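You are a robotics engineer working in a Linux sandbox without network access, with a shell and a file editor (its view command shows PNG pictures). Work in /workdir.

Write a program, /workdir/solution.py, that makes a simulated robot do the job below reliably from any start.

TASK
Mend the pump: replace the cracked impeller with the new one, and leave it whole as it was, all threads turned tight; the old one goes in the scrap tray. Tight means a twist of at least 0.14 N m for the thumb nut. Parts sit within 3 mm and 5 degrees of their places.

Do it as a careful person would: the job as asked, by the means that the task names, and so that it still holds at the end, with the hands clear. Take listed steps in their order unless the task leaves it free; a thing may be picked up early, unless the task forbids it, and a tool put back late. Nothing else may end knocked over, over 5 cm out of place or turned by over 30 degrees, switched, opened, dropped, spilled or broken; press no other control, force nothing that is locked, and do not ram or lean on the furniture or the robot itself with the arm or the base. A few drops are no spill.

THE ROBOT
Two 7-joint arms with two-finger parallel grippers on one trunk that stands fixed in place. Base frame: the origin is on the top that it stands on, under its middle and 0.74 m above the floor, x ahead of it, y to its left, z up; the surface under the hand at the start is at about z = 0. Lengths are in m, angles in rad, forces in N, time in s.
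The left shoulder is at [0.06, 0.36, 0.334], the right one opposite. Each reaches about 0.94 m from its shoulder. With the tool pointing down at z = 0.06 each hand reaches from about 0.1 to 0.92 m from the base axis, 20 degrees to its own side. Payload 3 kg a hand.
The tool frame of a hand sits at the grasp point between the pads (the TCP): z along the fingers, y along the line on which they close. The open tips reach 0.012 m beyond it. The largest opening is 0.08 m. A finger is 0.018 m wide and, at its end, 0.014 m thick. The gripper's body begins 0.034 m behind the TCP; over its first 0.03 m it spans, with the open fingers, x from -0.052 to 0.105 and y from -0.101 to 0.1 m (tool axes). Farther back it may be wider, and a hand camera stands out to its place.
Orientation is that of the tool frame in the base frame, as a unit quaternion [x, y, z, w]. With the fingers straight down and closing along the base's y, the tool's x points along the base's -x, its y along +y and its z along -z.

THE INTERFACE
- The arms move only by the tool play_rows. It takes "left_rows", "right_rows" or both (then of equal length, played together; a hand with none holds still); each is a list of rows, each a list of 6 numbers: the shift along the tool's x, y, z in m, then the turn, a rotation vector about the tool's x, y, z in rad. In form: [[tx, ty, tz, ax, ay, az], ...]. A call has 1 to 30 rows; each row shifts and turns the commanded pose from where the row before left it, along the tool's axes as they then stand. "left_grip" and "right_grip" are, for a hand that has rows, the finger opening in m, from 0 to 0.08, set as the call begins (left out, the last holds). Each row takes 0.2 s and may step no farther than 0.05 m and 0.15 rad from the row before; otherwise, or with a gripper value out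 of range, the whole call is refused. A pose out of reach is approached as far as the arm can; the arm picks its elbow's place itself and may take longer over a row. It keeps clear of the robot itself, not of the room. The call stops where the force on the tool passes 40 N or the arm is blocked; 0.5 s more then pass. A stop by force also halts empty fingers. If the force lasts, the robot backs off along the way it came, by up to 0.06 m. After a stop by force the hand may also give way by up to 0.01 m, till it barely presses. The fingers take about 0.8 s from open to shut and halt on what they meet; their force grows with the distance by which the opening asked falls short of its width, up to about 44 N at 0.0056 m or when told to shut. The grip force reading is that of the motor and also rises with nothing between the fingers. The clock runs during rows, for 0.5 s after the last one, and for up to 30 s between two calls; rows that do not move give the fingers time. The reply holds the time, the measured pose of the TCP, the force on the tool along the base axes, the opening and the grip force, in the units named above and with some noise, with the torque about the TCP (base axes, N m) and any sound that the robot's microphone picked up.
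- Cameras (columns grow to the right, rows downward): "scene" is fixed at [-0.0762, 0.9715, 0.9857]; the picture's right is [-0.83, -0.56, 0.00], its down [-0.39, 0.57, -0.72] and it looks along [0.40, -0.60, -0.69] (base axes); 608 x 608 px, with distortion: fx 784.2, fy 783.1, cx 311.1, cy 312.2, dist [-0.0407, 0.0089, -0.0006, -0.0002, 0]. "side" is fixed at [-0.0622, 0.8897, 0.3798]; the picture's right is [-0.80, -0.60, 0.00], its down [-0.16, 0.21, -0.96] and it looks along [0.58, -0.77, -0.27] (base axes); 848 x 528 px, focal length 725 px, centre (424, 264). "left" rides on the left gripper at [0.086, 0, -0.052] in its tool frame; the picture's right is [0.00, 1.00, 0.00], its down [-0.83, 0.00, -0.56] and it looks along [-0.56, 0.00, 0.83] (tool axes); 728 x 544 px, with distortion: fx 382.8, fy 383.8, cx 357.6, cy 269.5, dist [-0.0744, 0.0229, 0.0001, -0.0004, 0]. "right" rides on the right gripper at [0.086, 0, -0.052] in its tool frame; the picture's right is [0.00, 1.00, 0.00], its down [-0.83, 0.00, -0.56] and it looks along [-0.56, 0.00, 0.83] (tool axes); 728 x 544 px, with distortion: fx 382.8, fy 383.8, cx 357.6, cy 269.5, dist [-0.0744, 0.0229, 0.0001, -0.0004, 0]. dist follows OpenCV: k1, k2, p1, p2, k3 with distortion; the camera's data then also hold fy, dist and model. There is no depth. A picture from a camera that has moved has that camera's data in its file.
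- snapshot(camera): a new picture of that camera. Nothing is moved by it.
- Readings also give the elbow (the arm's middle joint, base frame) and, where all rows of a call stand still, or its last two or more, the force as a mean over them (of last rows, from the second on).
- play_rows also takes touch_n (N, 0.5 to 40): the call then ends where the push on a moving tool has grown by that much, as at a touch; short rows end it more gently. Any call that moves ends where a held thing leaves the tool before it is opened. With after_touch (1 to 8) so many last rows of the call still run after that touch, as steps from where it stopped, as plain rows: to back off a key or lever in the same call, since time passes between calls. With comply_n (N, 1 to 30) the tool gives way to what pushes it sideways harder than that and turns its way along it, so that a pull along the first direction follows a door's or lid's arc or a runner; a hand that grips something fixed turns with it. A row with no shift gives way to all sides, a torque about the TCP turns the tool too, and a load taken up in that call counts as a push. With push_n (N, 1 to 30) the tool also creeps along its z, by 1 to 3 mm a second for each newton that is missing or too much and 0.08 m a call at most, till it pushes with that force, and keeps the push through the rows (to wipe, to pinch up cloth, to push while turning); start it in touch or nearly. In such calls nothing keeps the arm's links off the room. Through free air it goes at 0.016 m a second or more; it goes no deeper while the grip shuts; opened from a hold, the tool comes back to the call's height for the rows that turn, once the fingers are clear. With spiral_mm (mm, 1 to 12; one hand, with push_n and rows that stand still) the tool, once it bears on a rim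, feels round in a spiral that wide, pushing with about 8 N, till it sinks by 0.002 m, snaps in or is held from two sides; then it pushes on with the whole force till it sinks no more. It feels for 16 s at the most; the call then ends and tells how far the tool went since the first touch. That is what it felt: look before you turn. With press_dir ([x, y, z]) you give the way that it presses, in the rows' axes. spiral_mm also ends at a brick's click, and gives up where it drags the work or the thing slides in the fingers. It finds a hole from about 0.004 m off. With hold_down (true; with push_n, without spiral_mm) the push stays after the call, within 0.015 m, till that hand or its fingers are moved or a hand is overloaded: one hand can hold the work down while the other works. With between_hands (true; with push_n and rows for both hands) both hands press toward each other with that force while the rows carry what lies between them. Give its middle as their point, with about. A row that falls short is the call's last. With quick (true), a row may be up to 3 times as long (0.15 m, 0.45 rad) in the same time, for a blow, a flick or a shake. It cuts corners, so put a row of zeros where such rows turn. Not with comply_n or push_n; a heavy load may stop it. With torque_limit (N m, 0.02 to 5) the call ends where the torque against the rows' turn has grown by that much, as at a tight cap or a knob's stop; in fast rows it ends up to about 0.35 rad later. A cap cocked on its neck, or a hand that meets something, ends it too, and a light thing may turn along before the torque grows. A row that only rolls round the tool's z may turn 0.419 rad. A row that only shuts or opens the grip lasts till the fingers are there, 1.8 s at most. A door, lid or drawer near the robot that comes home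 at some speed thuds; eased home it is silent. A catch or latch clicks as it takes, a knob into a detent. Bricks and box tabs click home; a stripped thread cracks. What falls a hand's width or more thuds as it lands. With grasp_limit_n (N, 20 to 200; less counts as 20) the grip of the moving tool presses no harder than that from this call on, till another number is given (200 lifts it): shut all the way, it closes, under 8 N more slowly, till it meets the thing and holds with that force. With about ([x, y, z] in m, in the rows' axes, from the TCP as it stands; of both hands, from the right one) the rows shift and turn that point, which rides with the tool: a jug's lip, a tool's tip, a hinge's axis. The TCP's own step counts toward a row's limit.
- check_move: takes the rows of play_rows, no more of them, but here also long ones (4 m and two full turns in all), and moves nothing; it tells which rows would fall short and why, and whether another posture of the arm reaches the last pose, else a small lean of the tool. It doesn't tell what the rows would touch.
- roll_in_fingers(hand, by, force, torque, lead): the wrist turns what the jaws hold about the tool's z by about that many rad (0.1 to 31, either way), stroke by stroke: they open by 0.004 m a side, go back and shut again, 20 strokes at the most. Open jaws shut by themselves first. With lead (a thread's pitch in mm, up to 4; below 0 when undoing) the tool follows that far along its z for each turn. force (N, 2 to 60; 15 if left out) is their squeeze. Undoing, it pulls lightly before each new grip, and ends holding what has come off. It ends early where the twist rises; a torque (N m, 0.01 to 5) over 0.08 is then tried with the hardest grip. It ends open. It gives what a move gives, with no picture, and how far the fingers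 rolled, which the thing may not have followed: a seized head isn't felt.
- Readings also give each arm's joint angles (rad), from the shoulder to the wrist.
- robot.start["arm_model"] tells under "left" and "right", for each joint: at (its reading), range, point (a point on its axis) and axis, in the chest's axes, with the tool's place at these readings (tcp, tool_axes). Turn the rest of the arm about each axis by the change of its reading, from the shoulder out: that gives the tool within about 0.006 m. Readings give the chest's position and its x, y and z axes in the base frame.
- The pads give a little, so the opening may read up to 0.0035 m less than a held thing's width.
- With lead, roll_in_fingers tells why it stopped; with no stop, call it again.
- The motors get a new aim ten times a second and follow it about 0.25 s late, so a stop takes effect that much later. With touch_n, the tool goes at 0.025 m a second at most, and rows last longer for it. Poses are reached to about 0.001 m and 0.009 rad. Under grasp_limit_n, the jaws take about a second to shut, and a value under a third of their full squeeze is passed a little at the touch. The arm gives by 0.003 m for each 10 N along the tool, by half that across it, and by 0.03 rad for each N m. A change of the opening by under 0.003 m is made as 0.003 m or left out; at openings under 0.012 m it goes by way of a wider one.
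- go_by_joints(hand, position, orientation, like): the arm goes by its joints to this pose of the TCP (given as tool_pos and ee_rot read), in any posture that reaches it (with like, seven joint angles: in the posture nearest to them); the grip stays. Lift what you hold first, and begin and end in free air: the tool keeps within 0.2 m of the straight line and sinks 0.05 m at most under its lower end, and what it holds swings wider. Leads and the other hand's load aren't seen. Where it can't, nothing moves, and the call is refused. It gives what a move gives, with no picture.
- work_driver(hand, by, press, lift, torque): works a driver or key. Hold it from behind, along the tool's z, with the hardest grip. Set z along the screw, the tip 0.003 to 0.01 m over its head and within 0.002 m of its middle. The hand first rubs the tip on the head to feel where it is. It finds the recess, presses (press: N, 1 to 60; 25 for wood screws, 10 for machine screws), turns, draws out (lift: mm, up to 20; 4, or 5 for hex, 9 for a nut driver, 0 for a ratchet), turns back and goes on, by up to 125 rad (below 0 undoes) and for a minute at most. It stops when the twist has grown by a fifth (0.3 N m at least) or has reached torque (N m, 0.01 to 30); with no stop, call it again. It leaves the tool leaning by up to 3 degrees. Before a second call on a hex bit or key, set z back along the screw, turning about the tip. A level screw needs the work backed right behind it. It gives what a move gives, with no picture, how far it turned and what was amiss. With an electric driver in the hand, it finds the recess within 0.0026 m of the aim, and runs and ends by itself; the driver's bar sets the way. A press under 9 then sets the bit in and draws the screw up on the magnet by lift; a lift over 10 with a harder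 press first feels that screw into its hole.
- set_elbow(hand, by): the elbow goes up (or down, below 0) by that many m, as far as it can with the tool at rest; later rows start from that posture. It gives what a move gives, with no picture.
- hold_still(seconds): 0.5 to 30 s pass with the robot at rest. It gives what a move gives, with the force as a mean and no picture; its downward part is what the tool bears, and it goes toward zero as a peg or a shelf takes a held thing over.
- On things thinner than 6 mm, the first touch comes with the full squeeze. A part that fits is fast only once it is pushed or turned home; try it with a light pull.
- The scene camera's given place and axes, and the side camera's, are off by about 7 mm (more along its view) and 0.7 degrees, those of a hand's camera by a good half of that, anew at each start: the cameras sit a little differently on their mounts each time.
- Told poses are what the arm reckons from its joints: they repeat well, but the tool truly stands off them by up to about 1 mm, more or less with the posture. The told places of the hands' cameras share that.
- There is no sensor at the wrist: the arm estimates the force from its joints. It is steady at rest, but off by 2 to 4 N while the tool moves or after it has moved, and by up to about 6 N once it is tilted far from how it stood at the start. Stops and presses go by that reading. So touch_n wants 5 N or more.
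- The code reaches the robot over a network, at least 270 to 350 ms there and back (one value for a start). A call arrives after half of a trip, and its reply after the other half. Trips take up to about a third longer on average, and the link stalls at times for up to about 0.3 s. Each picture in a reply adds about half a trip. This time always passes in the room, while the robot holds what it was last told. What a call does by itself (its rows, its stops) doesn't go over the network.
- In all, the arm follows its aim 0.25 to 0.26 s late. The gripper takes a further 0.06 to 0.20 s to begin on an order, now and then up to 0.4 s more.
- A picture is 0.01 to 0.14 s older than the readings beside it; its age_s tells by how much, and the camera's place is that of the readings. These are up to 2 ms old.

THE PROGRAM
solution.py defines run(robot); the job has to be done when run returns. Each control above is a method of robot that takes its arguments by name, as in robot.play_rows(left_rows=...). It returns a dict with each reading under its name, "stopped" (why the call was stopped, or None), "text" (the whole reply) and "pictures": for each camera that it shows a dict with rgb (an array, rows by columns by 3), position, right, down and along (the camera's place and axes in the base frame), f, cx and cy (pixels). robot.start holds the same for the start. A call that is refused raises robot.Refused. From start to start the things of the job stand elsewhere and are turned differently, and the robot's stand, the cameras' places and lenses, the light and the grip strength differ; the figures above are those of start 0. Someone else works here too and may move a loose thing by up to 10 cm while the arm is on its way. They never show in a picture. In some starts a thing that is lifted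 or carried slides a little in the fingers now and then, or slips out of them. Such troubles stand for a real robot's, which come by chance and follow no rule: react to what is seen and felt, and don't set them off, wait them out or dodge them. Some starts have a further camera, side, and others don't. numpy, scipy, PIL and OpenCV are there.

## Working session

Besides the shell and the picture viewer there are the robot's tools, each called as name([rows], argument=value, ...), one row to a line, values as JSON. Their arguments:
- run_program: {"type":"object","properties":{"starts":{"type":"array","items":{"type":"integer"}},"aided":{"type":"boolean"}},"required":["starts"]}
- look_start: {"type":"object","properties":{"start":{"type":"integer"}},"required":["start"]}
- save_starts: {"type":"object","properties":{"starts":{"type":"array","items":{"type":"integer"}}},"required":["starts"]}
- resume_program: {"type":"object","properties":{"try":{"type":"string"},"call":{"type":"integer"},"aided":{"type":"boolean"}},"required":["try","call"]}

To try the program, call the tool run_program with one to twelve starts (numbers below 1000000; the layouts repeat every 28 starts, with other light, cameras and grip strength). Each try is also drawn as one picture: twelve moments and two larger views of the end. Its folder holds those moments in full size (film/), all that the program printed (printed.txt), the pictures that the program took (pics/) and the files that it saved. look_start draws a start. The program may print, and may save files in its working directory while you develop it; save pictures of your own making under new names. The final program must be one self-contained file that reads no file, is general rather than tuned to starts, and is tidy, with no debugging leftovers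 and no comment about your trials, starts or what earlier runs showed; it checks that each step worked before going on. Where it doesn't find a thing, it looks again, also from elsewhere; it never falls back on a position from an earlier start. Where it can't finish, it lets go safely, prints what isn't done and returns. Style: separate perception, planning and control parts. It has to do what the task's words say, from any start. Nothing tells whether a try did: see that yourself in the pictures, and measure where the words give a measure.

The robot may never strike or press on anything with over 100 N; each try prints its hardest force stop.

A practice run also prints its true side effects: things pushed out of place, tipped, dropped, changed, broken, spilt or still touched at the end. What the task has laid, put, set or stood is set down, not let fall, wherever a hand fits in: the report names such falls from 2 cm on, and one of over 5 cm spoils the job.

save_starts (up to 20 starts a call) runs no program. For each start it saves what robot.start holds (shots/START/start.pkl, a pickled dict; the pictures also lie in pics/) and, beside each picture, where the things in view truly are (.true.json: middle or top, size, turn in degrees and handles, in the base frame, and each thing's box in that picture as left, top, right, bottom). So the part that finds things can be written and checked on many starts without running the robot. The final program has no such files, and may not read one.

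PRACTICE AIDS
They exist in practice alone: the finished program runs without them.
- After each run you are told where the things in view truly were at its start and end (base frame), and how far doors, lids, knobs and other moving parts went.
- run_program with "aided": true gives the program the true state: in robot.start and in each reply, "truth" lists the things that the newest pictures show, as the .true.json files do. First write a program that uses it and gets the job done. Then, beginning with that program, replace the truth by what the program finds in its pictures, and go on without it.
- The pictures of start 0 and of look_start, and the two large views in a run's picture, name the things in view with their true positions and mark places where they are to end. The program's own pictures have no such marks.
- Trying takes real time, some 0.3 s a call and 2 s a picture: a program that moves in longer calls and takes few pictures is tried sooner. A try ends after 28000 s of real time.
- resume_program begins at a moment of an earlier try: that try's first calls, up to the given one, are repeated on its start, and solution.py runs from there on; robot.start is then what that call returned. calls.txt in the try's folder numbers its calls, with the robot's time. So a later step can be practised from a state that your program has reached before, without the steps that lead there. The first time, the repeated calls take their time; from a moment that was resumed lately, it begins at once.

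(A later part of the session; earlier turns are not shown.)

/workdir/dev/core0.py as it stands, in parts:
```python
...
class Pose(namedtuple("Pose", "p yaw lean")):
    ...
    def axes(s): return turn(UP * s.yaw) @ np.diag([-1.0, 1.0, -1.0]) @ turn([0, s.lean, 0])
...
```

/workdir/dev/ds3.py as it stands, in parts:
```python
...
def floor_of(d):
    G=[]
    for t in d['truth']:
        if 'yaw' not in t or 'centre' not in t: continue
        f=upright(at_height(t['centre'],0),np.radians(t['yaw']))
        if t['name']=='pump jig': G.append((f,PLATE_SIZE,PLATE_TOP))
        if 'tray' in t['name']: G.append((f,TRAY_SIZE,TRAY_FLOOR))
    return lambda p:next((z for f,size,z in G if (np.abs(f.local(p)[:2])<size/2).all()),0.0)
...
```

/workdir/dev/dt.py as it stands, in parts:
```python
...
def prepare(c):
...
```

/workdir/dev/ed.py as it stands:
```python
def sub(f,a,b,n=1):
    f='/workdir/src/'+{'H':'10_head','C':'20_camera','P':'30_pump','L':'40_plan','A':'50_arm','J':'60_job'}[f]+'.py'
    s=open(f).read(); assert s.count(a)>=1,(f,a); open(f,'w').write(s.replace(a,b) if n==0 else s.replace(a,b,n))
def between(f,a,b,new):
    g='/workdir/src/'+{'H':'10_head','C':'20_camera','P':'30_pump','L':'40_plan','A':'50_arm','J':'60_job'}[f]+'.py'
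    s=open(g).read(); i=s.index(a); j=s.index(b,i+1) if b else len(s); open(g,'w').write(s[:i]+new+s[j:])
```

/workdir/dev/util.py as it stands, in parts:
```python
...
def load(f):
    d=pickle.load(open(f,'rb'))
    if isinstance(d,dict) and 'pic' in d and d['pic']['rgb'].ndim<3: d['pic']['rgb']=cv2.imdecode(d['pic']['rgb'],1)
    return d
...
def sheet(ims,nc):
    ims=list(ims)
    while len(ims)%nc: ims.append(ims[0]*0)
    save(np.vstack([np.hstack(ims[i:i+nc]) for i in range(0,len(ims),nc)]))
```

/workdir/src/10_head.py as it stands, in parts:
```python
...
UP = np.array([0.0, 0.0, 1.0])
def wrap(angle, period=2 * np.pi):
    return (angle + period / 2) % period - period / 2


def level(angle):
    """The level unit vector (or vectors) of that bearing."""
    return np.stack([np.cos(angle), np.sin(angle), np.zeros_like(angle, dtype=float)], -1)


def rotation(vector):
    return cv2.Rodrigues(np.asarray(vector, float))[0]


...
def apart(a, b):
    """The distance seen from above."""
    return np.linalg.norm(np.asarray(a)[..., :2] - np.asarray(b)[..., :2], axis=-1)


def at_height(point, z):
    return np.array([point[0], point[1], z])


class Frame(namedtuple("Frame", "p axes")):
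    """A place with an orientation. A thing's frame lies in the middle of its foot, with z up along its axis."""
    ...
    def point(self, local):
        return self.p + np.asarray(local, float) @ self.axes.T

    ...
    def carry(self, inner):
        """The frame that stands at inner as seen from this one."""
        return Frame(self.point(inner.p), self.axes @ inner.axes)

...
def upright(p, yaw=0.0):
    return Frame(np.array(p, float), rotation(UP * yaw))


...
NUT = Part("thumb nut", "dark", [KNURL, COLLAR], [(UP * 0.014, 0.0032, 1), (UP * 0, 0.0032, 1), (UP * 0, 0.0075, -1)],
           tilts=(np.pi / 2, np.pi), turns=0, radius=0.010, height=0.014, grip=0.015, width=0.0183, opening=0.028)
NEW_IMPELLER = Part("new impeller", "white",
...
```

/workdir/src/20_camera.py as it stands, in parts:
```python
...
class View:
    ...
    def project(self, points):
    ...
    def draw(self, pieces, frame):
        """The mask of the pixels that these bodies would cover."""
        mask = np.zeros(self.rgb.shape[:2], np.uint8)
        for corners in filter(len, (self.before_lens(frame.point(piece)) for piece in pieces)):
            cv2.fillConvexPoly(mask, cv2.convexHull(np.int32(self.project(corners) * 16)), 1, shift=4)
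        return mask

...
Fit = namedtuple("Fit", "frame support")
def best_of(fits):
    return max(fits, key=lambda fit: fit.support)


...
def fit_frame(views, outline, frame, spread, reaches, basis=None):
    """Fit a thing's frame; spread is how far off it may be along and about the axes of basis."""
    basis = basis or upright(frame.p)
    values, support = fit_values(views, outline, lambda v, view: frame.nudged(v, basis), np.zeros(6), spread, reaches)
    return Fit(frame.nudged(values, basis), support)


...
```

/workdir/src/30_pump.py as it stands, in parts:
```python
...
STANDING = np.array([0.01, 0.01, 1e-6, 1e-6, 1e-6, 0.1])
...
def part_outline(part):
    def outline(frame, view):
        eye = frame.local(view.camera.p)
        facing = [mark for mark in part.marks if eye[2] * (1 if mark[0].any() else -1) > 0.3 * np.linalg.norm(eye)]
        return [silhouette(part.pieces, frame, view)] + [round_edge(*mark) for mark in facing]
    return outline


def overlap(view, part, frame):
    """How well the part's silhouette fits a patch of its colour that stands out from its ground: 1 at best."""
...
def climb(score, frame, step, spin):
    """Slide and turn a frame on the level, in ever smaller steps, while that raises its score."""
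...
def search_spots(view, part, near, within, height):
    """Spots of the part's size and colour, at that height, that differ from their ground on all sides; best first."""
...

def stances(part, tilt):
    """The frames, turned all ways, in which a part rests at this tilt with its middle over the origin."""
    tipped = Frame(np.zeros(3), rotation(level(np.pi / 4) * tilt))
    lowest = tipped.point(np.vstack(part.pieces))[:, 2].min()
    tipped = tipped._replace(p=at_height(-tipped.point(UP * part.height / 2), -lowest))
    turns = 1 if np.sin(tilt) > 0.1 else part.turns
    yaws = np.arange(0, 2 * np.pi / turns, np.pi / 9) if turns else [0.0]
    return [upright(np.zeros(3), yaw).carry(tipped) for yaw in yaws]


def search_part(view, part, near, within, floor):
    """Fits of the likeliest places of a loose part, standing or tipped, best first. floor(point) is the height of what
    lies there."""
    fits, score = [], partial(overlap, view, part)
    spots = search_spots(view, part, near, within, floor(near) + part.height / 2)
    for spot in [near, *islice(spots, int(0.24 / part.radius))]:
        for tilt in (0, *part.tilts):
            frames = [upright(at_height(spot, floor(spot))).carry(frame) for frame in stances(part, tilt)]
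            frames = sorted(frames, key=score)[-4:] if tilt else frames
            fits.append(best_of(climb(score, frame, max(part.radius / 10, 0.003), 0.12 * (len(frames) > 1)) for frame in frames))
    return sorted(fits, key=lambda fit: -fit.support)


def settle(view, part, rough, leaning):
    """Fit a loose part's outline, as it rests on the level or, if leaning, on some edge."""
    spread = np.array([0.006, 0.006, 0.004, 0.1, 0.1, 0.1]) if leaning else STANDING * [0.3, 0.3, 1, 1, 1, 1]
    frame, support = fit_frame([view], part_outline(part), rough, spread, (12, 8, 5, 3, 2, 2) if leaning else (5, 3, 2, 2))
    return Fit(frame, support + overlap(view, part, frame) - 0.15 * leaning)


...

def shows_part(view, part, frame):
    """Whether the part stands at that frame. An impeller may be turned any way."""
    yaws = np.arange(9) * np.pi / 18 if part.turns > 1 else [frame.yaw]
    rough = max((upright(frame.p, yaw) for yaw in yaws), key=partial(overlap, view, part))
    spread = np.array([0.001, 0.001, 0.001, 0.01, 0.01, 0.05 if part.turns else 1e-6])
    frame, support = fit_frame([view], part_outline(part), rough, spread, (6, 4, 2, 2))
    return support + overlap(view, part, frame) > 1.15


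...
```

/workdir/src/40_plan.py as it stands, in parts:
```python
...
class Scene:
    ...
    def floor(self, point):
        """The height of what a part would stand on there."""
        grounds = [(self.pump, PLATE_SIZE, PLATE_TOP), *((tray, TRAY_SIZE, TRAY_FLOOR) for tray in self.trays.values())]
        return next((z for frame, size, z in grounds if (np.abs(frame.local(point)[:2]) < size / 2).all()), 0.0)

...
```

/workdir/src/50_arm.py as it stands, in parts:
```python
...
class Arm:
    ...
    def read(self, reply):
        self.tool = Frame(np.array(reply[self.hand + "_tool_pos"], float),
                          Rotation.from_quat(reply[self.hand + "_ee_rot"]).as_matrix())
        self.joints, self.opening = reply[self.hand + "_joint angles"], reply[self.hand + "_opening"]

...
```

```bash
cd /workdir; python dev/lg.py 030_start29 494 510 nut| cut -c1-220; echo; python dev/lg.py 030_start29 581 608 nut| cut -c1-220; echo;  python dev/lg.py 030_start0 312 324 | cut -c1-220; echo; python dev/lg.py 030_start3 473 490 | cut -c1-220
```

```text
494 look pick_up>pick_up T[0.301, -0.027, 0.091] -124 0 T[0.221, -0.031, 0.091] -84 0 T[0.326, 0.065, 0.007] -78 0
495 r pick_up [0.3244 0.0656 0.0552] e[ 0.2 -0.4  0.2] y4.15 l0.00 F[ 2.5  0.7 -0.5] Mz0.06 op0.0283 T[0.326, 0.065, 0.007] -78 0
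496 r lower [0.3243 0.066  0.0154] e[0.1 0.  0.4] y4.15 l0.00 F[0.6 1.5 0.5] Mz0.10 op0.0283 T[0.326, 0.065, 0.007] -78 0
497 r grip [0.3242 0.066  0.0153] e[-0.   0.   0.3] y4.15 l0.00 F[0.6 1.5 0.4] Mz0.10 op0.0184 T[0.325, 0.066, 0.007] -79 0
498 r rise [0.3244 0.0658 0.0446] e[ 0.2 -0.2 -0.4] y4.15 l0.00 F[1.4 1.1 0.1] Mz-0.05 op0.0184 T[0.325, 0.066, 0.037] -79 0
499 r travel [0.3242 0.0662 0.1505] e[-0.   0.2  0.5] y4.15 l0.00 F[0.6 2.  1.6] Mz-0.12 op0.0184 T[0.325, 0.066, 0.142] -79 0
500 r J [ 0.2642 -0.0979  0.1503] e[ 0.3 -0.3  0.3] y1.62 l0.00 F[-0.1  1.7  0.4] Mz0.11 op0.0184 T[0.264, -0.098, 0.142] 136 0
501 r lower [ 0.2641 -0.0981  0.1351] e[ 0.2 -0.5  0.1] y1.62 l0.00 F[0.7 2.1 0. ] Mz0.09 op0.0184 T[0.264, -0.098, 0.127] 136 0
502 look bring>hover T[0.301, -0.027, 0.091] -124 0 T[0.221, -0.031, 0.091] -84 0 T[0.264, -0.098, 0.127] 136 0
503 r stroke [ 0.2641 -0.0966  0.135 ] e[-0.3 -0.3  0. ] y2.46 l0.00 F[ 1.3  3.4 -2.4] Mz0.02 op0.0184 T[0.264, -0.097, 0.127] -176 0
504 r bear_on [ 0.2641 -0.0966  0.135 ] e[-0.3 -0.3  0. ] y2.46 l0.00 F[ 1.3  3.4 -2.3] Mz-0.01 op0.0184 T[0.264, -0.097, 0.127] -176 0
505 r lower [ 0.2643 -0.0965  0.1116] e[-0.1 -0.2  0. ] y2.46 l0.00 F[2.5 3.7 3.7] Mz0.03 op0.0184 STOP T[0.265, -0.097, 0.103] -175 0
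506 r recover [ 0.2643 -0.0961  0.1575] e[-0.1  0.2  0.9] y2.46 l0.00 F[ 0.   3.2 -0.6] Mz-0.08 op0.0184 T[0.265, -0.096, 0.149] -175 0
507 r J [0.3261 0.066  0.1001] e[ 0.1 -0.  -0.2] y4.15 l0.00 F[1.7 0.5 1.5] Mz0.06 op0.0184 T[0.327, 0.066, 0.089] -79 0
508 r lower [0.326  0.0663 0.0552] e[ 0.   0.3 -0.1] y4.15 l0.00 F[-0.6  2.2  1.7] Mz0.05 op0.0184 T[0.327, 0.066, 0.043] -79 0
509 look park>set_down T[0.301, -0.027, 0.091] -124 0 T[0.221, -0.031, 0.091] -84 0 T[0.327, 0.066, 0.043] -79 0
510 r lower [0.326  0.0663 0.019 ] e[0.  0.3 0. ] y4.15 l0.00 F[0.1 0.5 0. ] Mz0.11 op0.0184 STOP T[0.326, 0.066, 0.007] -79 0

581 look pick_up>pick_up T[0.301, -0.027, 0.091] -124 0 T[0.221, -0.031, 0.091] -84 0 T[0.342, 0.069, 0.01] -74 49
582 l pick_up [0.3427 0.0689 0.0555] e[0.  0.2 0.5] y-1.98 l0.00 F[-0.3  1.2  0.4] Mz-0.17 op0.0283 T[0.342, 0.069, 0.01] -74 49
583 l lower [0.3429 0.0684 0.0152] e[ 0.2 -0.3  0.2] y-1.98 l0.00 F[-1.4  0.1  2.7] Mz-0.18 op0.0283 T[0.342, 0.069, 0.01] -74 49
584 l grip [0.3428 0.0684 0.0152] e[ 0.1 -0.3  0.2] y-1.98 l0.00 F[-1.4  0.1  2.7] Mz-0.19 op0.0185 T[0.343, 0.069, 0.01] -75 50
585 l rise [0.3424 0.0688 0.0451] e[-0.3  0.1  0.1] y-1.98 l0.00 F[-2.8  0.4 -0.3] Mz-0.32 op0.0185 T[0.342, 0.069, 0.04] -75 50
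586 l travel [0.3423 0.0686 0.1509] e[-0.4 -0.1  0.9] y-1.98 l0.00 F[-0.8  1.3 -1.1] Mz-0.25 op0.0185 T[0.342, 0.069, 0.146] -75 50
587 l J [ 0.2644 -0.0964  0.1496] e[-0.  -0.1 -0.4] y-1.53 l0.00 F[-1.5  2.  -1.1] Mz-0.18 op0.0185 T[0.264, -0.096, 0.145] -50 50
588 l lower [ 0.2646 -0.0962  0.1353] e[0.2 0.1 0.3] y-1.53 l0.00 F[-0.8  1.1  0.4] Mz-0.20 op0.0185 T[0.264, -0.096, 0.13] -49 50
589 look bring>hover T[0.301, -0.027, 0.091] -124 0 T[0.221, -0.031, 0.091] -84 0 T[0.264, -0.096, 0.13] -49 50
590 l stroke [ 0.2659 -0.0982  0.1351] e[ 0.  -0.   0.1] y-0.67 l0.00 F[-1.1  1.2 -0.9] Mz-0.22 op0.0185 T[0.266, -0.098, 0.13] -1 50
591 l bear_on [ 0.2659 -0.0983  0.1351] e[ 0.  -0.1  0.1] y-0.67 l0.00 F[-1.1  2.  -0.1] Mz-0.26 op0.0185 T[0.266, -0.098, 0.13] 0 50
592 l lower [ 0.2658 -0.0985  0.1107] e[-0.1 -0.3 -0.3] y-0.67 l0.00 F[-0.6  0.6  2.3] Mz-0.03 op0.0185 T[0.266, -0.098, 0.106] 0 50
593 l lower [ 0.2659 -0.0988  0.1082] e[ 0.  -0.6  0. ] y-0.67 l0.00 F[-1.1 -0.3  2.7] Mz-0.12 op0.0185 STOP T[0.266, -0.099, 0.103] 0 50
594 l stroke [ 0.2661 -0.0987  0.1082] e[ 0.2 -0.5  1.3] y-2.37 l0.00 F[-0.1  1.2  3. ] Mz-0.14 op0.0185 T[0.266, -0.099, 0.103] -98 50
595 l rise [ 0.266  -0.098   0.1106] e[ 0.1  0.2 -0.3] y-2.37 l0.00 F[-1.4  1.4 -0.5] Mz-0.16 op0.0185 T[0.266, -0.098, 0.105] -97 50
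596 l stroke [ 0.2659 -0.0984  0.1152] e[ 0.  -0.2 -0.8] y-0.67 l0.00 F[0.4 0.7 0.3] Mz-0.22 op0.0185 T[0.265, -0.099, 0.11] -1 50
597 l bear_on [ 0.2659 -0.0984  0.1151] e[ 0.  -0.2 -0.9] y-0.67 l0.00 F[-0.8  2.3 -0.6] Mz-0.24 op0.0185 T[0.265, -0.099, 0.11] 0 50
598 l lower [ 0.2657 -0.0985  0.1107] e[-0.2 -0.3 -0.3] y-0.67 l0.00 F[-0.5  1.   0.4] Mz-0.08 op0.0185 T[0.265, -0.099, 0.106] 0 50
599 l lower [ 0.2657 -0.0991  0.108 ] e[-0.2 -0.9  0. ] y-0.67 l0.00 F[-0.9  1.6  3.1] Mz-0.05 op0.0185 STOP T[0.265, -0.099, 0.103] 0 50
600 l feel_round [ 0.2616 -0.0938  0.1022] e[0. 0. 0.] y-0.67 l0.00 F[-1.9  1.5  1.6] Mz-0.25 op0.0185 STOP stopped in row 2 (left hand): it sank and bears again, or is held from two sides; the comm the left tool went si
601 l recover [ 0.2613 -0.0934  0.1474] e[-0.3  0.4  0.2] y-0.67 l-0.01 F[-0.5  1.7 -0.4] Mz-0.31 op0.0185 T[0.261, -0.093, 0.142] -1 49
602 l J [0.3262 0.0656 0.131 ] e[ 0.1 -0.1  0.8] y-2.01 l0.00 F[-0.7 -1.3  1. ] Mz-0.23 op0.0185 T[0.326, 0.066, 0.126] -78 49
603 l lower [0.3258 0.0653 0.0552] e[-0.3 -0.4 -0. ] y-2.01 l0.00 F[-0.3  1.9  0. ] Mz-0.08 op0.0185 T[0.326, 0.066, 0.05] -79 49
604 look park>set_down T[0.301, -0.027, 0.091] -124 0 T[0.221, -0.031, 0.091] -84 0 T[0.326, 0.066, 0.05] -79 49
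605 l lower [0.326  0.0654 0.0152] e[-0.1 -0.3  0. ] y-2.01 l0.00 F[0.3 0.9 1.4] Mz-0.16 op0.0185 STOP T[0.326, 0.066, 0.01] -79 49
606 l grip [0.326  0.0655 0.0151] e[-0.1 -0.2 -0.1] y-2.01 l0.00 F[0.3 1.  1.3] Mz-0.15 op0.0286 T[0.319, 0.056, 0.007] -84 0
607 l rise [0.3259 0.0658 0.0504] e[-0.2  0.1  0.2] y-2.01 l0.00 F[-1.5 -0.4 -2.3] Mz-0.21 op0.0286 T[0.319, 0.056, 0.007] -84 0
608 look park>set_down T[0.301, -0.027, 0.091] -124 0 T[0.221, -0.031, 0.091] -84 0 T[0.319, 0.056, 0.007] -84 0

312 l grip [0.2855 0.1292 0.1009] e[ 0.1 -0.1 -0.1] y-1.28 l0.00 F[ 1.4  0.  -0.5] Mz-0.12 op0.0462
313 l rise [0.2854 0.1295 0.1358] e[ 0.   0.2 -0.2] y-1.28 l0.00 F[ 0.   0.3 -0.7] Mz-0.02 op0.0462
314 look fit_housing>leave_seated
315 l travel [0.2851 0.1294 0.2108] e[-0.3  0.1 -0.2] y-1.28 l0.00 F[0.1 1.1 0.8] Mz-0.12 op0.0462
316 l J [0.22   0.6898 0.4205] e[ 0.  -0.1  0.5] y1.12 l0.00 F[-0.7  0.7 -0.8] Mz-0.11 op0.0462
317 r grip [ 0.4492 -0.3505  0.6601] e[-0.8 -0.4  0.1] y0.22 l0.00 F[-0.9  0.  -1.2] Mz0.05 op0.0289
319 r J [0.1552 0.1818 0.302 ] e[-0.3  0.  -0.1] y1.40 l0.00 F[ 0.9  0.5 -0.3] Mz0.15 op0.0289
320 r lower [0.1557 0.1818 0.093 ] e[0.2 0.  0.9] y1.40 l0.00 F[0.2 0.  0.5] Mz0.17 op0.0289
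321 look locate>views_around
322 r J [0.1556 0.1817 0.092 ] e[ 0.1  0.1 -0.1] y1.40 l0.00 F[ 0.2  0.5 -0.7] Mz0.19 op0.0289
323 look locate>views_around
324 r grip [0.1556 0.1817 0.092 ] e[ 0.1  0.1 -0.1] y1.40 l0.00 F[ 0.2  0.4 -0.6] Mz0.20 op0.0289

473 look pick_up>pick_up
474 r pick_up [0.2552 0.2164 0.0571] e[0.1 0.  1. ] y1.25 l-0.55 F[-1.   0.2 -1.1] Mz0.06 op0.0310
475 r lower [0.2547 0.2166 0.0171] e[-0.4  0.2  1. ] y1.25 l-0.55 F[-1.4 -1.1 -0.3] Mz0.10 op0.0310
476 r grip [0.2547 0.2166 0.017 ] e[-0.4  0.2  0.9] y1.25 l-0.55 F[-1.4 -1.  -0.1] Mz0.11 op0.0182
477 r rise [0.2553 0.2159 0.0468] e[ 0.2 -0.5  0.7] y1.25 l-0.55 F[-1.1 -1.  -0.8] Mz-0.14 op0.0182
478 r travel [0.2549 0.2163 0.1367] e[-0.2 -0.1  0.6] y3.54 l0.85 F[-0.9 -0.2  0.7] Mz-0.11 op0.0182
480 r recover [0.2552 0.2165 0.1605] e[0.1 0.1 0.5] y3.55 l0.85 F[-1.4 -0.2  0. ] Mz-0.18 op0.0182
482 r recover [0.2551 0.2166 0.1606] e[0.  0.2 0.6] y1.25 l-0.55 F[-1.4 -0.3  0.1] Mz-0.18 op0.0182
483 r J [ 0.3032 -0.056   0.054 ] e[ 0.   0.6 -0. ] y2.85 l0.85 F[-2.1  3.6 -1.5] Mz-0.16 op0.0182
484 look park>set_down
485 r lower [ 0.3033 -0.0562  0.0153] e[ 0.1  0.4 -0.7] y2.85 l0.85 F[-0.7  1.8 -1.3] Mz0.32 op0.0182
486 r grip [ 0.3033 -0.0563  0.0154] e[ 0.1  0.3 -0.6] y2.85 l0.85 F[-0.7  1.7 -1.4] Mz0.33 op0.0282
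487 r rise [ 0.3033 -0.0573  0.051 ] e[ 0.1 -0.7 -0. ] y2.85 l0.85 F[-1.6  2.2 -1.4] Mz-0.16 op0.0282
488 look park>set_down
489 r travel [ 0.3034 -0.0567  0.0665] e[ 0.2 -0.1  0.5] y2.85 l0.85 F[-1.5  2.1 -2.1] Mz-0.04 op0.0282
490 r J [ 0.4496 -0.3501  0.6601] e[-0.3  0.1  0.1] y0.03 l0.00 F[-1.7 -0.6  0.4] Mz0.05 op0.0282
```

```bash
cd /workdir; cat dev/dt.py dev/dt2.py dev/ed.py
```

```text
# dataset test of find_part with stances.  dt.py pattern out [only-tipped] [stride]
exec(open('/workdir/dev/ds3.py').read().split("\ndef clear")[0])
def cases(pattern):
    out=[]
    for f in sorted(glob.glob(f'/workdir/runs/{pattern}/v*.pkl')):
        d=pickle.load(open(f,'rb'))
        if not d.get('truth') or 'mount' not in d or not np.any(d['mount']): continue
        pic=d['pic']; cam=np.array(pic['position']); al=np.array(pic['along'])
        for t in d['truth']:
            if t['name'] not in PARTS or 'centre' not in t or t['centre'][2]>.04: continue
            v=np.array(t['centre'])-cam; dist=np.linalg.norm(v)
            if dist<0.36 and v@al/dist>0.8: out.append((f,t['name'],np.array(t['centre']),t['yaw'],t['tilt']))
    return out
def middle(part,fr): return fr.point([.0085,.0095,.027] if part is HOUSING else UP*part.height/2)
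def prepare(c):
    d=load(c[0]); v=mk(d); part=PARTS[c[1]]; ball=[cylinder(part.radius*.85,-part.height/2,part.height/2)]; f=upright(c[2])
    m=v.draw(ball,f); u=v.project(f.point(ball[0]))
    if (u<5).any() or (u>[722,538]).any(): return
    if d['item']: v.hide({p.name:p for p in PARTS.values()}[d['item']].pieces,v.tool.carry(Frame(*d['hold'])))
    for t in d['truth']:
        if 'centre' not in t: continue
        if t['name']=='pump jig':
            P=upright(at_height(t['centre'],0),np.radians(t['yaw'])); v.hide([cylinder(0.04, 0.02, 0.05, np.array([-0.03, 0, 0])),cylinder(.056,.04,.099),cylinder(.018,.04,.109),cylinder(.01,.06,.082,np.array([.06,.018,0]))],P)
            if (m*v.draw([cylinder(.056,0,.05),cylinder(.035,0,.05,np.array([-.045,0,0]))],P)).sum(): return
        if t['name']=='pump leaflet':
            y=np.radians(t['yaw'])+np.pi/2; L=upright(at_height(t['centre'],0)-0.0965*level(y),y)
            v.hide([np.vstack([lattice([.0064],[-.21,.21],[.01]),lattice([.17],[-.21,.21],[.265])])],L)
        if t['name'] in PARTS and apart(t['centre'],c[2])>.001 and t['centre'][2]<.04:
            o=PARTS[t['name']]; v.hide(*((o.pieces,frame_of((0,t['name'],t['centre'],t['yaw'],0))[1]) if o is HOUSING else ([cylinder(o.radius*1.1,-o.height/2,o.height/2)],upright(t['centre']))))
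    if (m*v.cues['seen']).sum()<.8*m.sum(): return
    return d,v,part
def one(a):
    i,c=a; p=prepare(c)
    if not p: return
    d,v,part=p; rng=np.random.default_rng(i); t0=time.time(); near=at_height(c[2],0)+level(rng.uniform(0,7))*rng.uniform(.03,.1); out=[]
    for k,r in enumerate(search_part(v,part,near,.25,floor_of(d))[:14]):
        for le in (0,1):
            fr,su=settle(v,part,r.frame,le)
            out.append((k,le,su,overlap(v,part,fr),apart(middle(part,fr),c[2]),np.degrees(fr.tilt),np.degrees(fr.yaw),np.degrees(np.arctan2(fr.axes[1,2],fr.axes[0,2])),*fr.p))
    return c,np.linalg.norm(c[2]-v.camera.p),np.array(out),time.time()-t0
if __name__=='__main__':
    from multiprocessing import Pool
    cv2.setNumThreads(1)
    C=[c for p in sys.argv[1].split(',') for c in cases(p)]
    T=[c for c in C if c[4]>3]; U=[c for c in C if c[4]<=3]; st=int(sys.argv[3])
    C=T[::int(sys.argv[4]) if len(sys.argv)>4 else 1]+(U[::st] if st else []); print(len(T),len(U),len(C))
    with Pool(2) as p: R=[r for r in p.map(one,list(enumerate(C)),2) if r]
    pickle.dump(R,open(sys.argv[2],'wb'))
import pickle,sys,numpy as np
np.set_printoptions(precision=2,suppress=True,linewidth=200)
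R=[r for f in sys.argv[1].split(',') for r in pickle.load(open(f,'rb'))]; V=len(sys.argv)>2
RAD={'thumb nut':.008,'new impeller':.015,'cracked impeller':.015,'pump housing':.04}
G={}
for c,dist,o,dt in R: G.setdefault((c[1],int(round(c[4]/30)*30) if c[4]>25 else 10*(c[4]>3)),[]).append((c,dist,o,dt))
for key,rr in sorted(G.items()):
    rows=[]
    for c,dist,o,dt in rr:
        at=o[:,4]<RAD[c[1]]*2; right=at&(np.abs(o[:,5]-c[4])<(4 if c[4]<25 and 'hous' in c[1] else 14))&(o[:,4]<.005)
        b=lambda m:o[m][o[m][:,2].argmax()] if m.any() else np.zeros(o.shape[1])
        rows.append((c[0][14:-4],dist,b(right),b(at&~right),b(~at),c))
    ok=[r for r in rows if r[2][2]>max(1.3,r[3][2],r[4][2])]
    wrong=[r for r in rows if r[3][2]>max(1.3,r[2][2],r[4][2])]; false=[r for r in rows if r[4][2]>max(1.3,r[2][2]-.15)]
    print(key,len(rows),'ok',len(ok),'wrong stance',len(wrong),'false',len(false),'maxfalse %.2f'%max(r[4][2] for r in rows),'time %.1f'%np.mean([r[3] for r in rr]),'true q',np.quantile([r[2][2] for r in rows],[0,.1,.5]),'margin q',np.quantile([r[2][2]-r[3][2] for r in rows],[0,.1,.5]))
    for r in sorted(rows,key=lambda r:min(r[2][2]-1.3,r[2][2]-r[3][2],r[2][2]-r[4][2]))[:int(sys.argv[2]) if V else 0]:
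        print('    ',r[0],'d%.2f'%r[1],'T',r[5][4],'right k%d l%d %.2f t%d'%(*r[2][:3],r[2][5]),'| wrong l%d %.2f t%d e%.0f'%(*r[3][1:3],r[3][5],r[3][4]*1e3),'| false l%d %.2f t%d'%(*r[4][1:3],r[4][5]))
def sub(f,a,b,n=1):
    f='/workdir/src/'+{'H':'10_head','C':'20_camera','P':'30_pump','L':'40_plan','A':'50_arm','J':'60_job'}[f]+'.py'
    s=open(f).read(); assert s.count(a)>=1,(f,a); open(f,'w').write(s.replace(a,b) if n==0 else s.replace(a,b,n))
def between(f,a,b,new):
    g='/workdir/src/'+{'H':'10_head','C':'20_camera','P':'30_pump','L':'40_plan','A':'50_arm','J':'60_job'}[f]+'.py'
    s=open(g).read(); i=s.index(a); j=s.index(b,i+1) if b else len(s); open(g,'w').write(s[:i]+new+s[j:])
```

```bash
cd /workdir; cp -r src old/src_029; python - <<'E'
exec(open('dev/ed.py').read())
sub('H','tilts=(np.pi / 2, np.pi), turns=0','tilts=(0.87, np.pi / 2, np.pi), turns=0')
E
OMP_NUM_THREADS=1 timeout 570 python dev/dt.py '030_*' /tmp/d3.pkl 0 3; python dev/dt2.py /tmp/d3.pkl 4 | cut -c1-170
```

```text
237 415 79
('cracked impeller', 90) 3 ok 3 wrong stance 0 false 0 maxfalse 0.91 time 2.0 true q [1.43 1.44 1.48] margin q [0.13 0.21 0.54]
     030_start15/v0286 d0.14 T 90 right k0 l0 1.43 t89 | wrong l0 0.88 t136 e4 | false l0 0.12 t136
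     030_start15/v0256 d0.28 T 90 right k0 l0 1.48 t90 | wrong l1 1.35 t89 e12 | false l0 0.91 t0
     030_start15/v0271 d0.14 T 90 right k0 l0 1.69 t90 | wrong l0 1.12 t136 e1 | false l0 0.03 t0
('cracked impeller', 150) 6 ok 6 wrong stance 0 false 0 maxfalse 0.38 time 1.2 true q [1.42 1.43 1.45] margin q [0.26 0.28 0.33]
     030_start9/v0283 d0.22 T 139 right k0 l1 1.42 t140 | wrong l0 1.16 t180 e3 | false l0 0.28 t180
     030_start9/v0291 d0.18 T 139 right k0 l1 1.44 t140 | wrong l0 1.11 t180 e3 | false l0 0.09 t89
     030_start9/v0301 d0.22 T 139 right k0 l0 1.45 t136 | wrong l0 1.15 t0 e3 | false l1 0.06 t4
     030_start9/v0309 d0.18 T 139 right k0 l1 1.45 t140 | wrong l0 1.13 t180 e3 | false l0 0.38 t89
('cracked impeller', 180) 3 ok 3 wrong stance 0 false 0 maxfalse 0.06 time 1.2 true q [1.56 1.59 1.7 ] margin q [0.02 0.03 0.07]
     030_start8/v0261 d0.22 T 180 right k1 l0 1.56 t180 | wrong l0 1.55 t0 e1 | false l0 0.00 t0
     030_start8/v0281 d0.15 T 180 right k1 l0 1.74 t180 | wrong l0 1.68 t0 e1 | false l0 0.06 t180
     030_start8/v0252 d0.22 T 180 right k1 l0 1.70 t180 | wrong l1 1.63 t6 e2 | false l0 0.04 t90
('new impeller', 90) 4 ok 4 wrong stance 0 false 0 maxfalse 1.26 time 6.9 true q [1.38 1.39 1.42] margin q [0.42 0.42 0.44]
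     030_start15/v0364 d0.18 T 90 right k0 l0 1.38 t90 | wrong l0 0.95 t136 e1 | false l0 1.26 t89
     030_start15/v0381 d0.18 T 90 right k0 l0 1.41 t90 | wrong l0 0.98 t136 e2 | false l0 1.23 t90
     030_start15/v0391 d0.22 T 90 right k0 l0 1.43 t89 | wrong l0 0.90 t136 e6 | false l0 1.20 t90
     030_start15/v0354 d0.22 T 90 right k0 l0 1.48 t90 | wrong l0 1.01 t136 e1 | false l0 1.24 t90
('new impeller', 150) 5 ok 5 wrong stance 0 false 0 maxfalse 1.34 time 6.3 true q [1.68 1.68 1.69] margin q [0.51 0.52 0.6 ]
     030_start8/v0345 d0.22 T 144 right k0 l1 1.69 t144 | wrong l0 1.19 t180 e4 | false l1 1.34 t74
     030_start8/v0317 d0.18 T 144 right k0 l1 1.68 t144 | wrong l1 1.06 t8 e4 | false l0 0.92 t136
     030_start8/v0335 d0.18 T 144 right k0 l1 1.69 t144 | wrong l0 1.04 t180 e3 | false l0 0.95 t136
     030_start8/v0353 d0.18 T 144 right k0 l1 1.69 t144 | wrong l1 1.09 t8 e4 | false l0 0.92 t136
('thumb nut', 60) 37 ok 33 wrong stance 2 false 1 maxfalse 1.52 time 9.1 true q [1.16 1.35 1.67] margin q [-0.1   0.08  0.29]
     030_start26/v0477 d0.13 T 49 right k4 l0 1.16 t49 | wrong l0 1.27 t89 e4 | false l0 1.06 t49
     030_start26/v0512 d0.12 T 49 right k0 l0 1.23 t49 | wrong l0 1.31 t0 e3 | false l0 1.05 t49
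     030_start26/v0462 d0.22 T 49 right k1 l0 1.45 t49 | wrong l0 1.18 t0 e1 | false l0 1.52 t90
     030_start26/v0647 d0.29 T 49 right k0 l0 1.41 t49 | wrong l0 1.48 t89 e1 | false l0 0.95 t49
('thumb nut', 90) 11 ok 8 wrong stance 1 false 0 maxfalse 1.46 time 9.7 true q [1.19 1.2  1.54] margin q [-0.1  -0.    0.36]
     030_start9/v0242 d0.18 T 90 right k13 l0 1.19 t89 | wrong l0 1.29 t49 e1 | false l0 1.00 t49
     030_start9/v0213 d0.24 T 90 right k9 l0 1.20 t90 | wrong l0 1.15 t0 e3 | false l0 1.11 t90
     030_start29/v0301 d0.21 T 90 right k1 l0 1.32 t90 | wrong l0 1.32 t49 e6 | false l0 1.20 t89
     030_start3/v0488 d0.14 T 90 right k8 l0 1.45 t90 | wrong l1 1.17 t53 e1 | false l0 1.15 t90
('thumb nut', 180) 5 ok 5 wrong stance 0 false 0 maxfalse 1.16 time 9.5 true q [1.62 1.62 1.69] margin q [0.07 0.16 0.53]
     030_start26/v0421 d0.23 T 180 right k0 l0 1.62 t180 | wrong l0 1.56 t0 e1 | false l0 1.16 t49
     030_start0/v0412 d0.11 T 180 right k3 l0 1.69 t180 | wrong l1 1.39 t3 e5 | false l0 0.00 t0
     030_start0/v0399 d0.22 T 180 right k0 l0 1.62 t180 | wrong l0 1.06 t89 e4 | false l0 0.89 t0
     030_start3/v0157 d0.19 T 180 right k0 l0 1.74 t180 | wrong l0 1.06 t90 e2 | false l0 0.95 t49
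```

```bash
cd /workdir; cat > /tmp/a.py <<'E'
exec(open('/workdir/dev/dt.py').read().split("if __name__")[0])
R=pickle.load(open('/tmp/d3.pkl','rb')); ims=[]
for c,dist,o,dt in R:
    if any(k in c[0] for k in ('26/v0477','26/v0512','26/v0462','26/v0647','9/v0242','9/v0213','29/v0301','3/v0488')) and c[1]=='thumb nut':
        d,v,part=prepare(c); m=(o[:,4]<.005)&(np.abs(o[:,5]-c[4])<14); b=o[m][o[m][:,2].argmax()]
        fr=min((upright(at_height(c[2],0)).carry(f) for f in stances(NUT,np.radians(round(b[5])))),key=lambda f:abs(wrap(np.arctan2(f.axes[1,2],f.axes[0,2])-np.radians(b[7]))))
        fr=fr._replace(p=b[8:11]); fr,su=settle(v,NUT,fr,0); ov=overlap(v,NUT,fr); print(c[0][-22:],b[2:4],su,ov)
        a=draw(v,pts(part_outline(NUT),fr,v),k=3,around=c[2],half=50); 
        u=np.clip(v.project(c[2]).astype(int),50,[728-50,544-50]); cut=lambda im:cv2.resize(im[u[1]-50:u[1]+50,u[0]-50:u[0]+50],None,fx=3,fy=3,interpolation=0)[::-1,::-1]
        ims+=[a,cut(np.uint8(np.stack([v.cues['brass'],v.cues['dark'],1-v.cues['seen']],-1)*255))]
sheet(ims,4)
E
python /tmp/a.py
```

```text
/030_start26/v0462.pkl [1.4459 0.8209] 1.4470706291516073 0.8220706291516072
/030_start26/v0477.pkl [1.1612 0.7956] 1.1719195678322865 0.795575481810781
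/030_start26/v0512.pkl [1.2329 0.8263] 1.223014298301513 0.8341254094126243
/030_start26/v0647.pkl [1.4129 0.8491] 1.4080122095437926 0.8548207201820904
/030_start29/v0301.pkl [1.3212 0.8212] 1.3489967503424776 0.8272576199076951
s/030_start3/v0488.pkl [1.452  0.7262] 1.3260772912014454 0.7229026880268423
s/030_start9/v0213.pkl [1.1991 0.5899] 1.2181229795166586 0.5931229795166586
s/030_start9/v0242.pkl [1.1851 0.7316] 0.42594829392294553 -0.08567961305379868
```

View /workdir/pics/a.png

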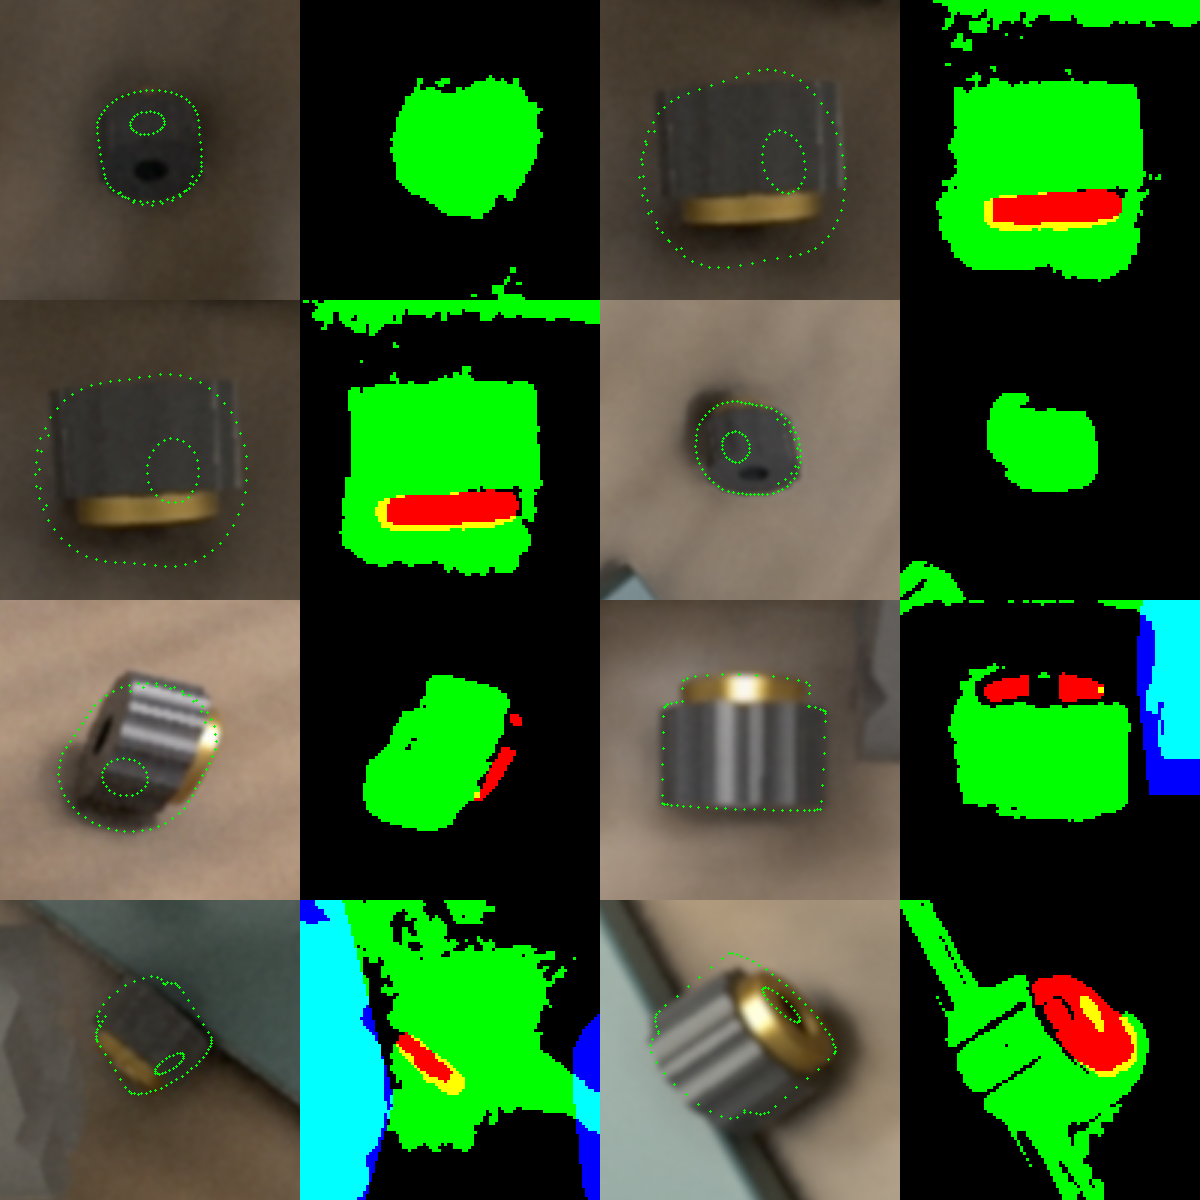

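```bash
cd /workdir; python - <<'E'
exec(open('dev/ed.py').read())
between('P','def stances(','def shows_part(','''def stances(part, tilt, spot):
    """The frames, turned all ways, in which a part rests at this tilt with its middle over that spot."""
    tipped = Frame(np.zeros(3), rotation(level(np.pi / 4) * tilt))
    lowest = tipped.point(np.vstack(part.pieces))[:, 2].min()
    tipped = tipped._replace(p=at_height(-tipped.point(UP * part.height / 2), -lowest))
    turns = 1 if np.sin(tilt) > 0.1 else part.turns
    return [upright(spot, yaw).carry(tipped) for yaw in (np.arange(0, 2 * np.pi / turns, np.pi / 9) if turns else [0.0])]


def search_part(view, part, near, within, floor):
    """Rough fits of a loose part, standing or tipped, best first. floor(point) is the height of what lies there."""
    fits, score, step = [], partial(overlap, view, part), max(part.radius / 10, 0.003)
    spots = search_spots(view, part, near, within, floor(near) + part.height / 2)
    for spot in [near, *islice(spots, int(0.24 / part.radius))]:
        for tilt in (0, *part.tilts):
            frames = stances(part, tilt, at_height(spot, floor(spot)))
            frames = sorted(frames, key=score)[-2:] if tilt else frames
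            fits.append(best_of(climb(score, frame, step, 0.12 * (len(frames) > 1)) for frame in frames))
    return sorted(fits, key=lambda fit: -fit.support)


def settle(view, part, rough, reach, leaning=False):
    """Fit a loose part's outline, as it rests on the level or, if leaning, on some edge."""
    spread = np.array([0.006, 0.006, 0.004, 0.1, 0.1, 0.1]) if leaning else STANDING * [0.3, 0.3, 1, 1, 1, 1]
    reaches = [each for each in (12, 8, 5, 3, 2, 2) if each <= reach]
    frame, support = fit_frame([view], part_outline(part), rough, spread, reaches)
    return Fit(frame, support + overlap(view, part, frame) - 0.15 * leaning)


def match_part(view, part, near, within, floor):
    """Exact fits of a loose part at its likeliest places, and in every stance at the best of them."""
    fits = []
    for rough, _ in search_part(view, part, near, within, floor)[:12]:
        fits += [settle(view, part, rough, 5), settle(view, part, rough, 12, leaning=True)]
    middle = best_of(fits).frame.point(UP * part.height / 2)
    return fits + [settle(view, part, frame, 12) for tilt in part.tilts
                   for frame in stances(part, tilt, at_height(middle, floor(middle)))]


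def find_part(view, part, near, within, floor):
    """The exact frame of a loose part within that distance, or None. The nearest good match counts."""
    fits = match_part(view, part, near, within, floor)
    good = [fit for fit in fits if fit.support > max(1.3, best_of(fits).support - 0.15)]
    nearest = min((fit.frame for fit in good), key=lambda frame: apart(frame.p, near), default=None)
    return nearest and best_of(fit for fit in good if apart(fit.frame.p, nearest.p) < 2 * part.radius).frame


''')
s=open('dev/dt.py').read()
s=s.replace("""    for k,r in enumerate(search_part(v,part,near,.25,floor_of(d))[:14]):
        for le in (0,1):
            fr,su=settle(v,part,r.frame,le)
""","""    for k,(fr,su) in enumerate(match_part(v,part,near,.25,floor_of(d))):
            le=k<24 and k%2
""")
open('dev/dt.py','w').write(s)
E
OMP_NUM_THREADS=1 timeout 570 python dev/dt.py '030_*' /tmp/d4.pkl 0 3; python dev/dt2.py /tmp/d4.pkl 4 | cut -c1-170
```

```text
237 415 79
('cracked impeller', 90) 3 ok 3 wrong stance 0 false 0 maxfalse 0.91 time 2.7 true q [1.42 1.44 1.52] margin q [0.48 0.49 0.54]
     030_start15/v0286 d0.14 T 90 right k17 l1 1.42 t90 | wrong l0 0.88 t136 e4 | false l0 0.08 t180
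     030_start15/v0256 d0.28 T 90 right k25 l0 1.52 t90 | wrong l0 1.03 t136 e8 | false l0 0.91 t0
     030_start15/v0271 d0.14 T 90 right k0 l0 1.69 t90 | wrong l0 1.14 t136 e1 | false l0 0.03 t0
('cracked impeller', 150) 6 ok 6 wrong stance 0 false 0 maxfalse 0.28 time 1.9 true q [1.42 1.43 1.45] margin q [0.26 0.28 0.33]
     030_start9/v0283 d0.22 T 139 right k1 l1 1.42 t140 | wrong l0 1.16 t180 e3 | false l0 0.28 t180
     030_start9/v0291 d0.18 T 139 right k1 l1 1.44 t140 | wrong l0 1.11 t180 e3 | false l0 0.09 t89
     030_start9/v0301 d0.22 T 139 right k0 l0 1.45 t136 | wrong l0 1.15 t0 e3 | false l0 0.08 t136
     030_start9/v0309 d0.18 T 139 right k1 l1 1.45 t140 | wrong l0 1.13 t180 e3 | false l0 0.27 t180
('cracked impeller', 180) 3 ok 3 wrong stance 0 false 0 maxfalse 0.06 time 1.8 true q [1.57 1.59 1.69] margin q [0.02 0.03 0.06]
     030_start8/v0261 d0.22 T 180 right k56 l0 1.57 t180 | wrong l0 1.55 t0 e1 | false l0 0.00 t0
     030_start8/v0252 d0.22 T 180 right k55 l0 1.69 t180 | wrong l1 1.63 t6 e2 | false l0 0.06 t136
     030_start8/v0281 d0.15 T 180 right k56 l0 1.77 t180 | wrong l0 1.68 t0 e1 | false l0 0.05 t180
('new impeller', 90) 4 ok 4 wrong stance 0 false 0 maxfalse 1.27 time 5.5 true q [1.38 1.39 1.42] margin q [0.42 0.42 0.43]
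     030_start15/v0364 d0.18 T 90 right k0 l0 1.38 t90 | wrong l0 0.96 t136 e2 | false l0 1.26 t89
     030_start15/v0381 d0.18 T 90 right k0 l0 1.41 t90 | wrong l0 0.99 t136 e2 | false l0 1.23 t90
     030_start15/v0391 d0.22 T 90 right k33 l0 1.43 t89 | wrong l0 0.99 t136 e3 | false l0 1.20 t90
     030_start15/v0354 d0.22 T 90 right k0 l0 1.48 t90 | wrong l0 1.01 t136 e1 | false l0 1.27 t90
('new impeller', 150) 5 ok 3 wrong stance 0 false 0 maxfalse 1.34 time 5.1 true q [1.06 1.14 1.68] margin q [-0.12 -0.02  0.51]
     030_start8/v0317 d0.18 T 144 right k59 l0 1.06 t136 | wrong l0 1.18 t136 e6 | false l0 0.92 t136
     030_start8/v0335 d0.18 T 144 right k59 l0 1.26 t136 | wrong l0 1.13 t136 e5 | false l0 0.95 t136
     030_start8/v0345 d0.22 T 144 right k1 l1 1.69 t144 | wrong l0 1.19 t180 e4 | false l1 1.34 t74
     030_start8/v0353 d0.18 T 144 right k1 l1 1.68 t144 | wrong l1 1.09 t8 e4 | false l0 0.97 t136
('thumb nut', 60) 37 ok 37 wrong stance 0 false 0 maxfalse 1.64 time 6.0 true q [1.62 1.69 1.76] margin q [0.25 0.31 0.46]
     030_start29/v0538 d0.19 T 49 right k0 l0 1.80 t49 | wrong l0 1.35 t0 e1 | false l0 1.64 t90
     030_start26/v0583 d0.29 T 49 right k32 l0 1.84 t49 | wrong l0 1.59 t89 e1 | false l0 1.15 t89
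     030_start26/v0485 d0.29 T 49 right k32 l0 1.84 t49 | wrong l0 1.56 t89 e1 | false l0 0.89 t89
     030_start26/v0542 d0.29 T 49 right k32 l0 1.82 t49 | wrong l0 1.53 t89 e1 | false l0 1.25 t90
('thumb nut', 90) 11 ok 11 wrong stance 0 false 0 maxfalse 1.46 time 6.4 true q [1.32 1.33 1.54] margin q [0.01 0.06 0.34]
     030_start29/v0301 d0.21 T 90 right k50 l0 1.33 t90 | wrong l0 1.32 t49 e6 | false l0 1.05 t49
     030_start9/v0213 d0.24 T 90 right k53 l0 1.32 t89 | wrong l0 1.26 t49 e3 | false l0 1.11 t90
     030_start9/v0242 d0.18 T 90 right k53 l0 1.42 t90 | wrong l0 1.29 t49 e1 | false l0 0.89 t49
     030_start22/v0273 d0.18 T 90 right k46 l0 1.50 t90 | wrong l0 1.15 t49 e3 | false l0 0.00 t0
('thumb nut', 180) 5 ok 5 wrong stance 0 false 0 maxfalse 1.16 time 6.9 true q [1.62 1.62 1.69] margin q [0.07 0.16 0.51]
     030_start26/v0421 d0.23 T 180 right k0 l0 1.62 t180 | wrong l0 1.56 t0 e1 | false l0 1.16 t49
     030_start0/v0412 d0.11 T 180 right k6 l0 1.69 t180 | wrong l1 1.39 t3 e5 | false l0 0.00 t0
     030_start0/v0399 d0.22 T 180 right k0 l0 1.62 t180 | wrong l0 1.11 t90 e3 | false l0 0.92 t49
     030_start3/v0157 d0.19 T 180 right k0 l0 1.74 t180 | wrong l0 1.06 t90 e2 | false l0 1.03 t49
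```

```bash
cd /workdir; python - <<'E'
exec(open('dev/ed.py').read())
sub('P','key=score)[-2:] if tilt','key=score)[-4:] if tilt')
E
cat > /tmp/a.py <<'E'
exec(open('/workdir/dev/dt.py').read().split("if __name__")[0])
R=pickle.load(open('/tmp/d4.pkl','rb')); ims=[]
rows=[]
for c,dist,o,dt in R:
    if c[1]!='thumb nut': continue
    m=o[:,4]>.016
    if m.any(): b=o[m][o[m][:,2].argmax()]; rows.append((b[2],c,b))
    if any(k in c[0] for k in ('29/v0301','9/v0213','9/v0242')): m=(o[:,4]<.005)&(np.abs(o[:,5]-c[4])<14); rows.append((9,c,o[m][o[m][:,2].argmax()]))
for s,c,b in sorted(rows,key=lambda r:-r[0])[:12]:
        d,v,part=prepare(c)
        fr=min(stances(NUT,np.radians(round(b[5])),np.zeros(3)),key=lambda f:abs(wrap(np.arctan2(f.axes[1,2],f.axes[0,2])-np.radians(b[7]))))
        fr=fr._replace(p=b[8:11]); fr,su=settle(v,NUT,fr,5); print(c[0][-22:],b[2:4],su,fr.p)
        ims+=[draw(v,pts(part_outline(NUT),fr,v),k=3,around=fr.p,half=50)]
sheet(ims,4)
E
python /tmp/a.py
```

```text
/030_start29/v0301.pkl [1.3265 0.8265] 1.324790328616157 [0.3835 0.0594 0.0096]
s/030_start9/v0213.pkl [1.3199 0.5532] 1.2742786080152477 [ 0.3458 -0.0293  0.0096]
s/030_start9/v0242.pkl [1.4174 0.8007] 1.4170582751297698 [ 0.348  -0.0301  0.0096]
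/030_start29/v0538.pkl [1.6432 0.7765] 1.5012866649043102 [0.3109 0.1892 0.0136]
/030_start29/v0216.pkl [1.4613 0.7946] 1.1737737204523677 [0.309  0.1824 0.0136]
/030_start29/v0567.pkl [1.3424 0.65  ] 1.0657344943053824 [0.434  0.1929 0.0136]
/030_start29/v0581.pkl [1.3394 0.81  ] 1.345490201365957 [0.3022 0.1777 0.0097]
/030_start26/v0542.pkl [1.2474 0.6224] 1.2347812026422205 [ 0.2867 -0.2234  0.0136]
/030_start26/v0596.pkl [1.2207 0.5818] 1.1262194757702155 [-0.0303 -0.02    0.0057]
/030_start26/v0536.pkl [1.2156 0.5556] 1.1585919708233505 [-0.0073  0.0677  0.    ]
/030_start29/v0090.pkl [1.2135 0.5414] 0.591282298007319 [0.4021 0.115  0.0096]
/030_start26/v0561.pkl [1.1876 0.5737] 1.1682666657491048 [ 0.2907 -0.2269  0.004 ]
```

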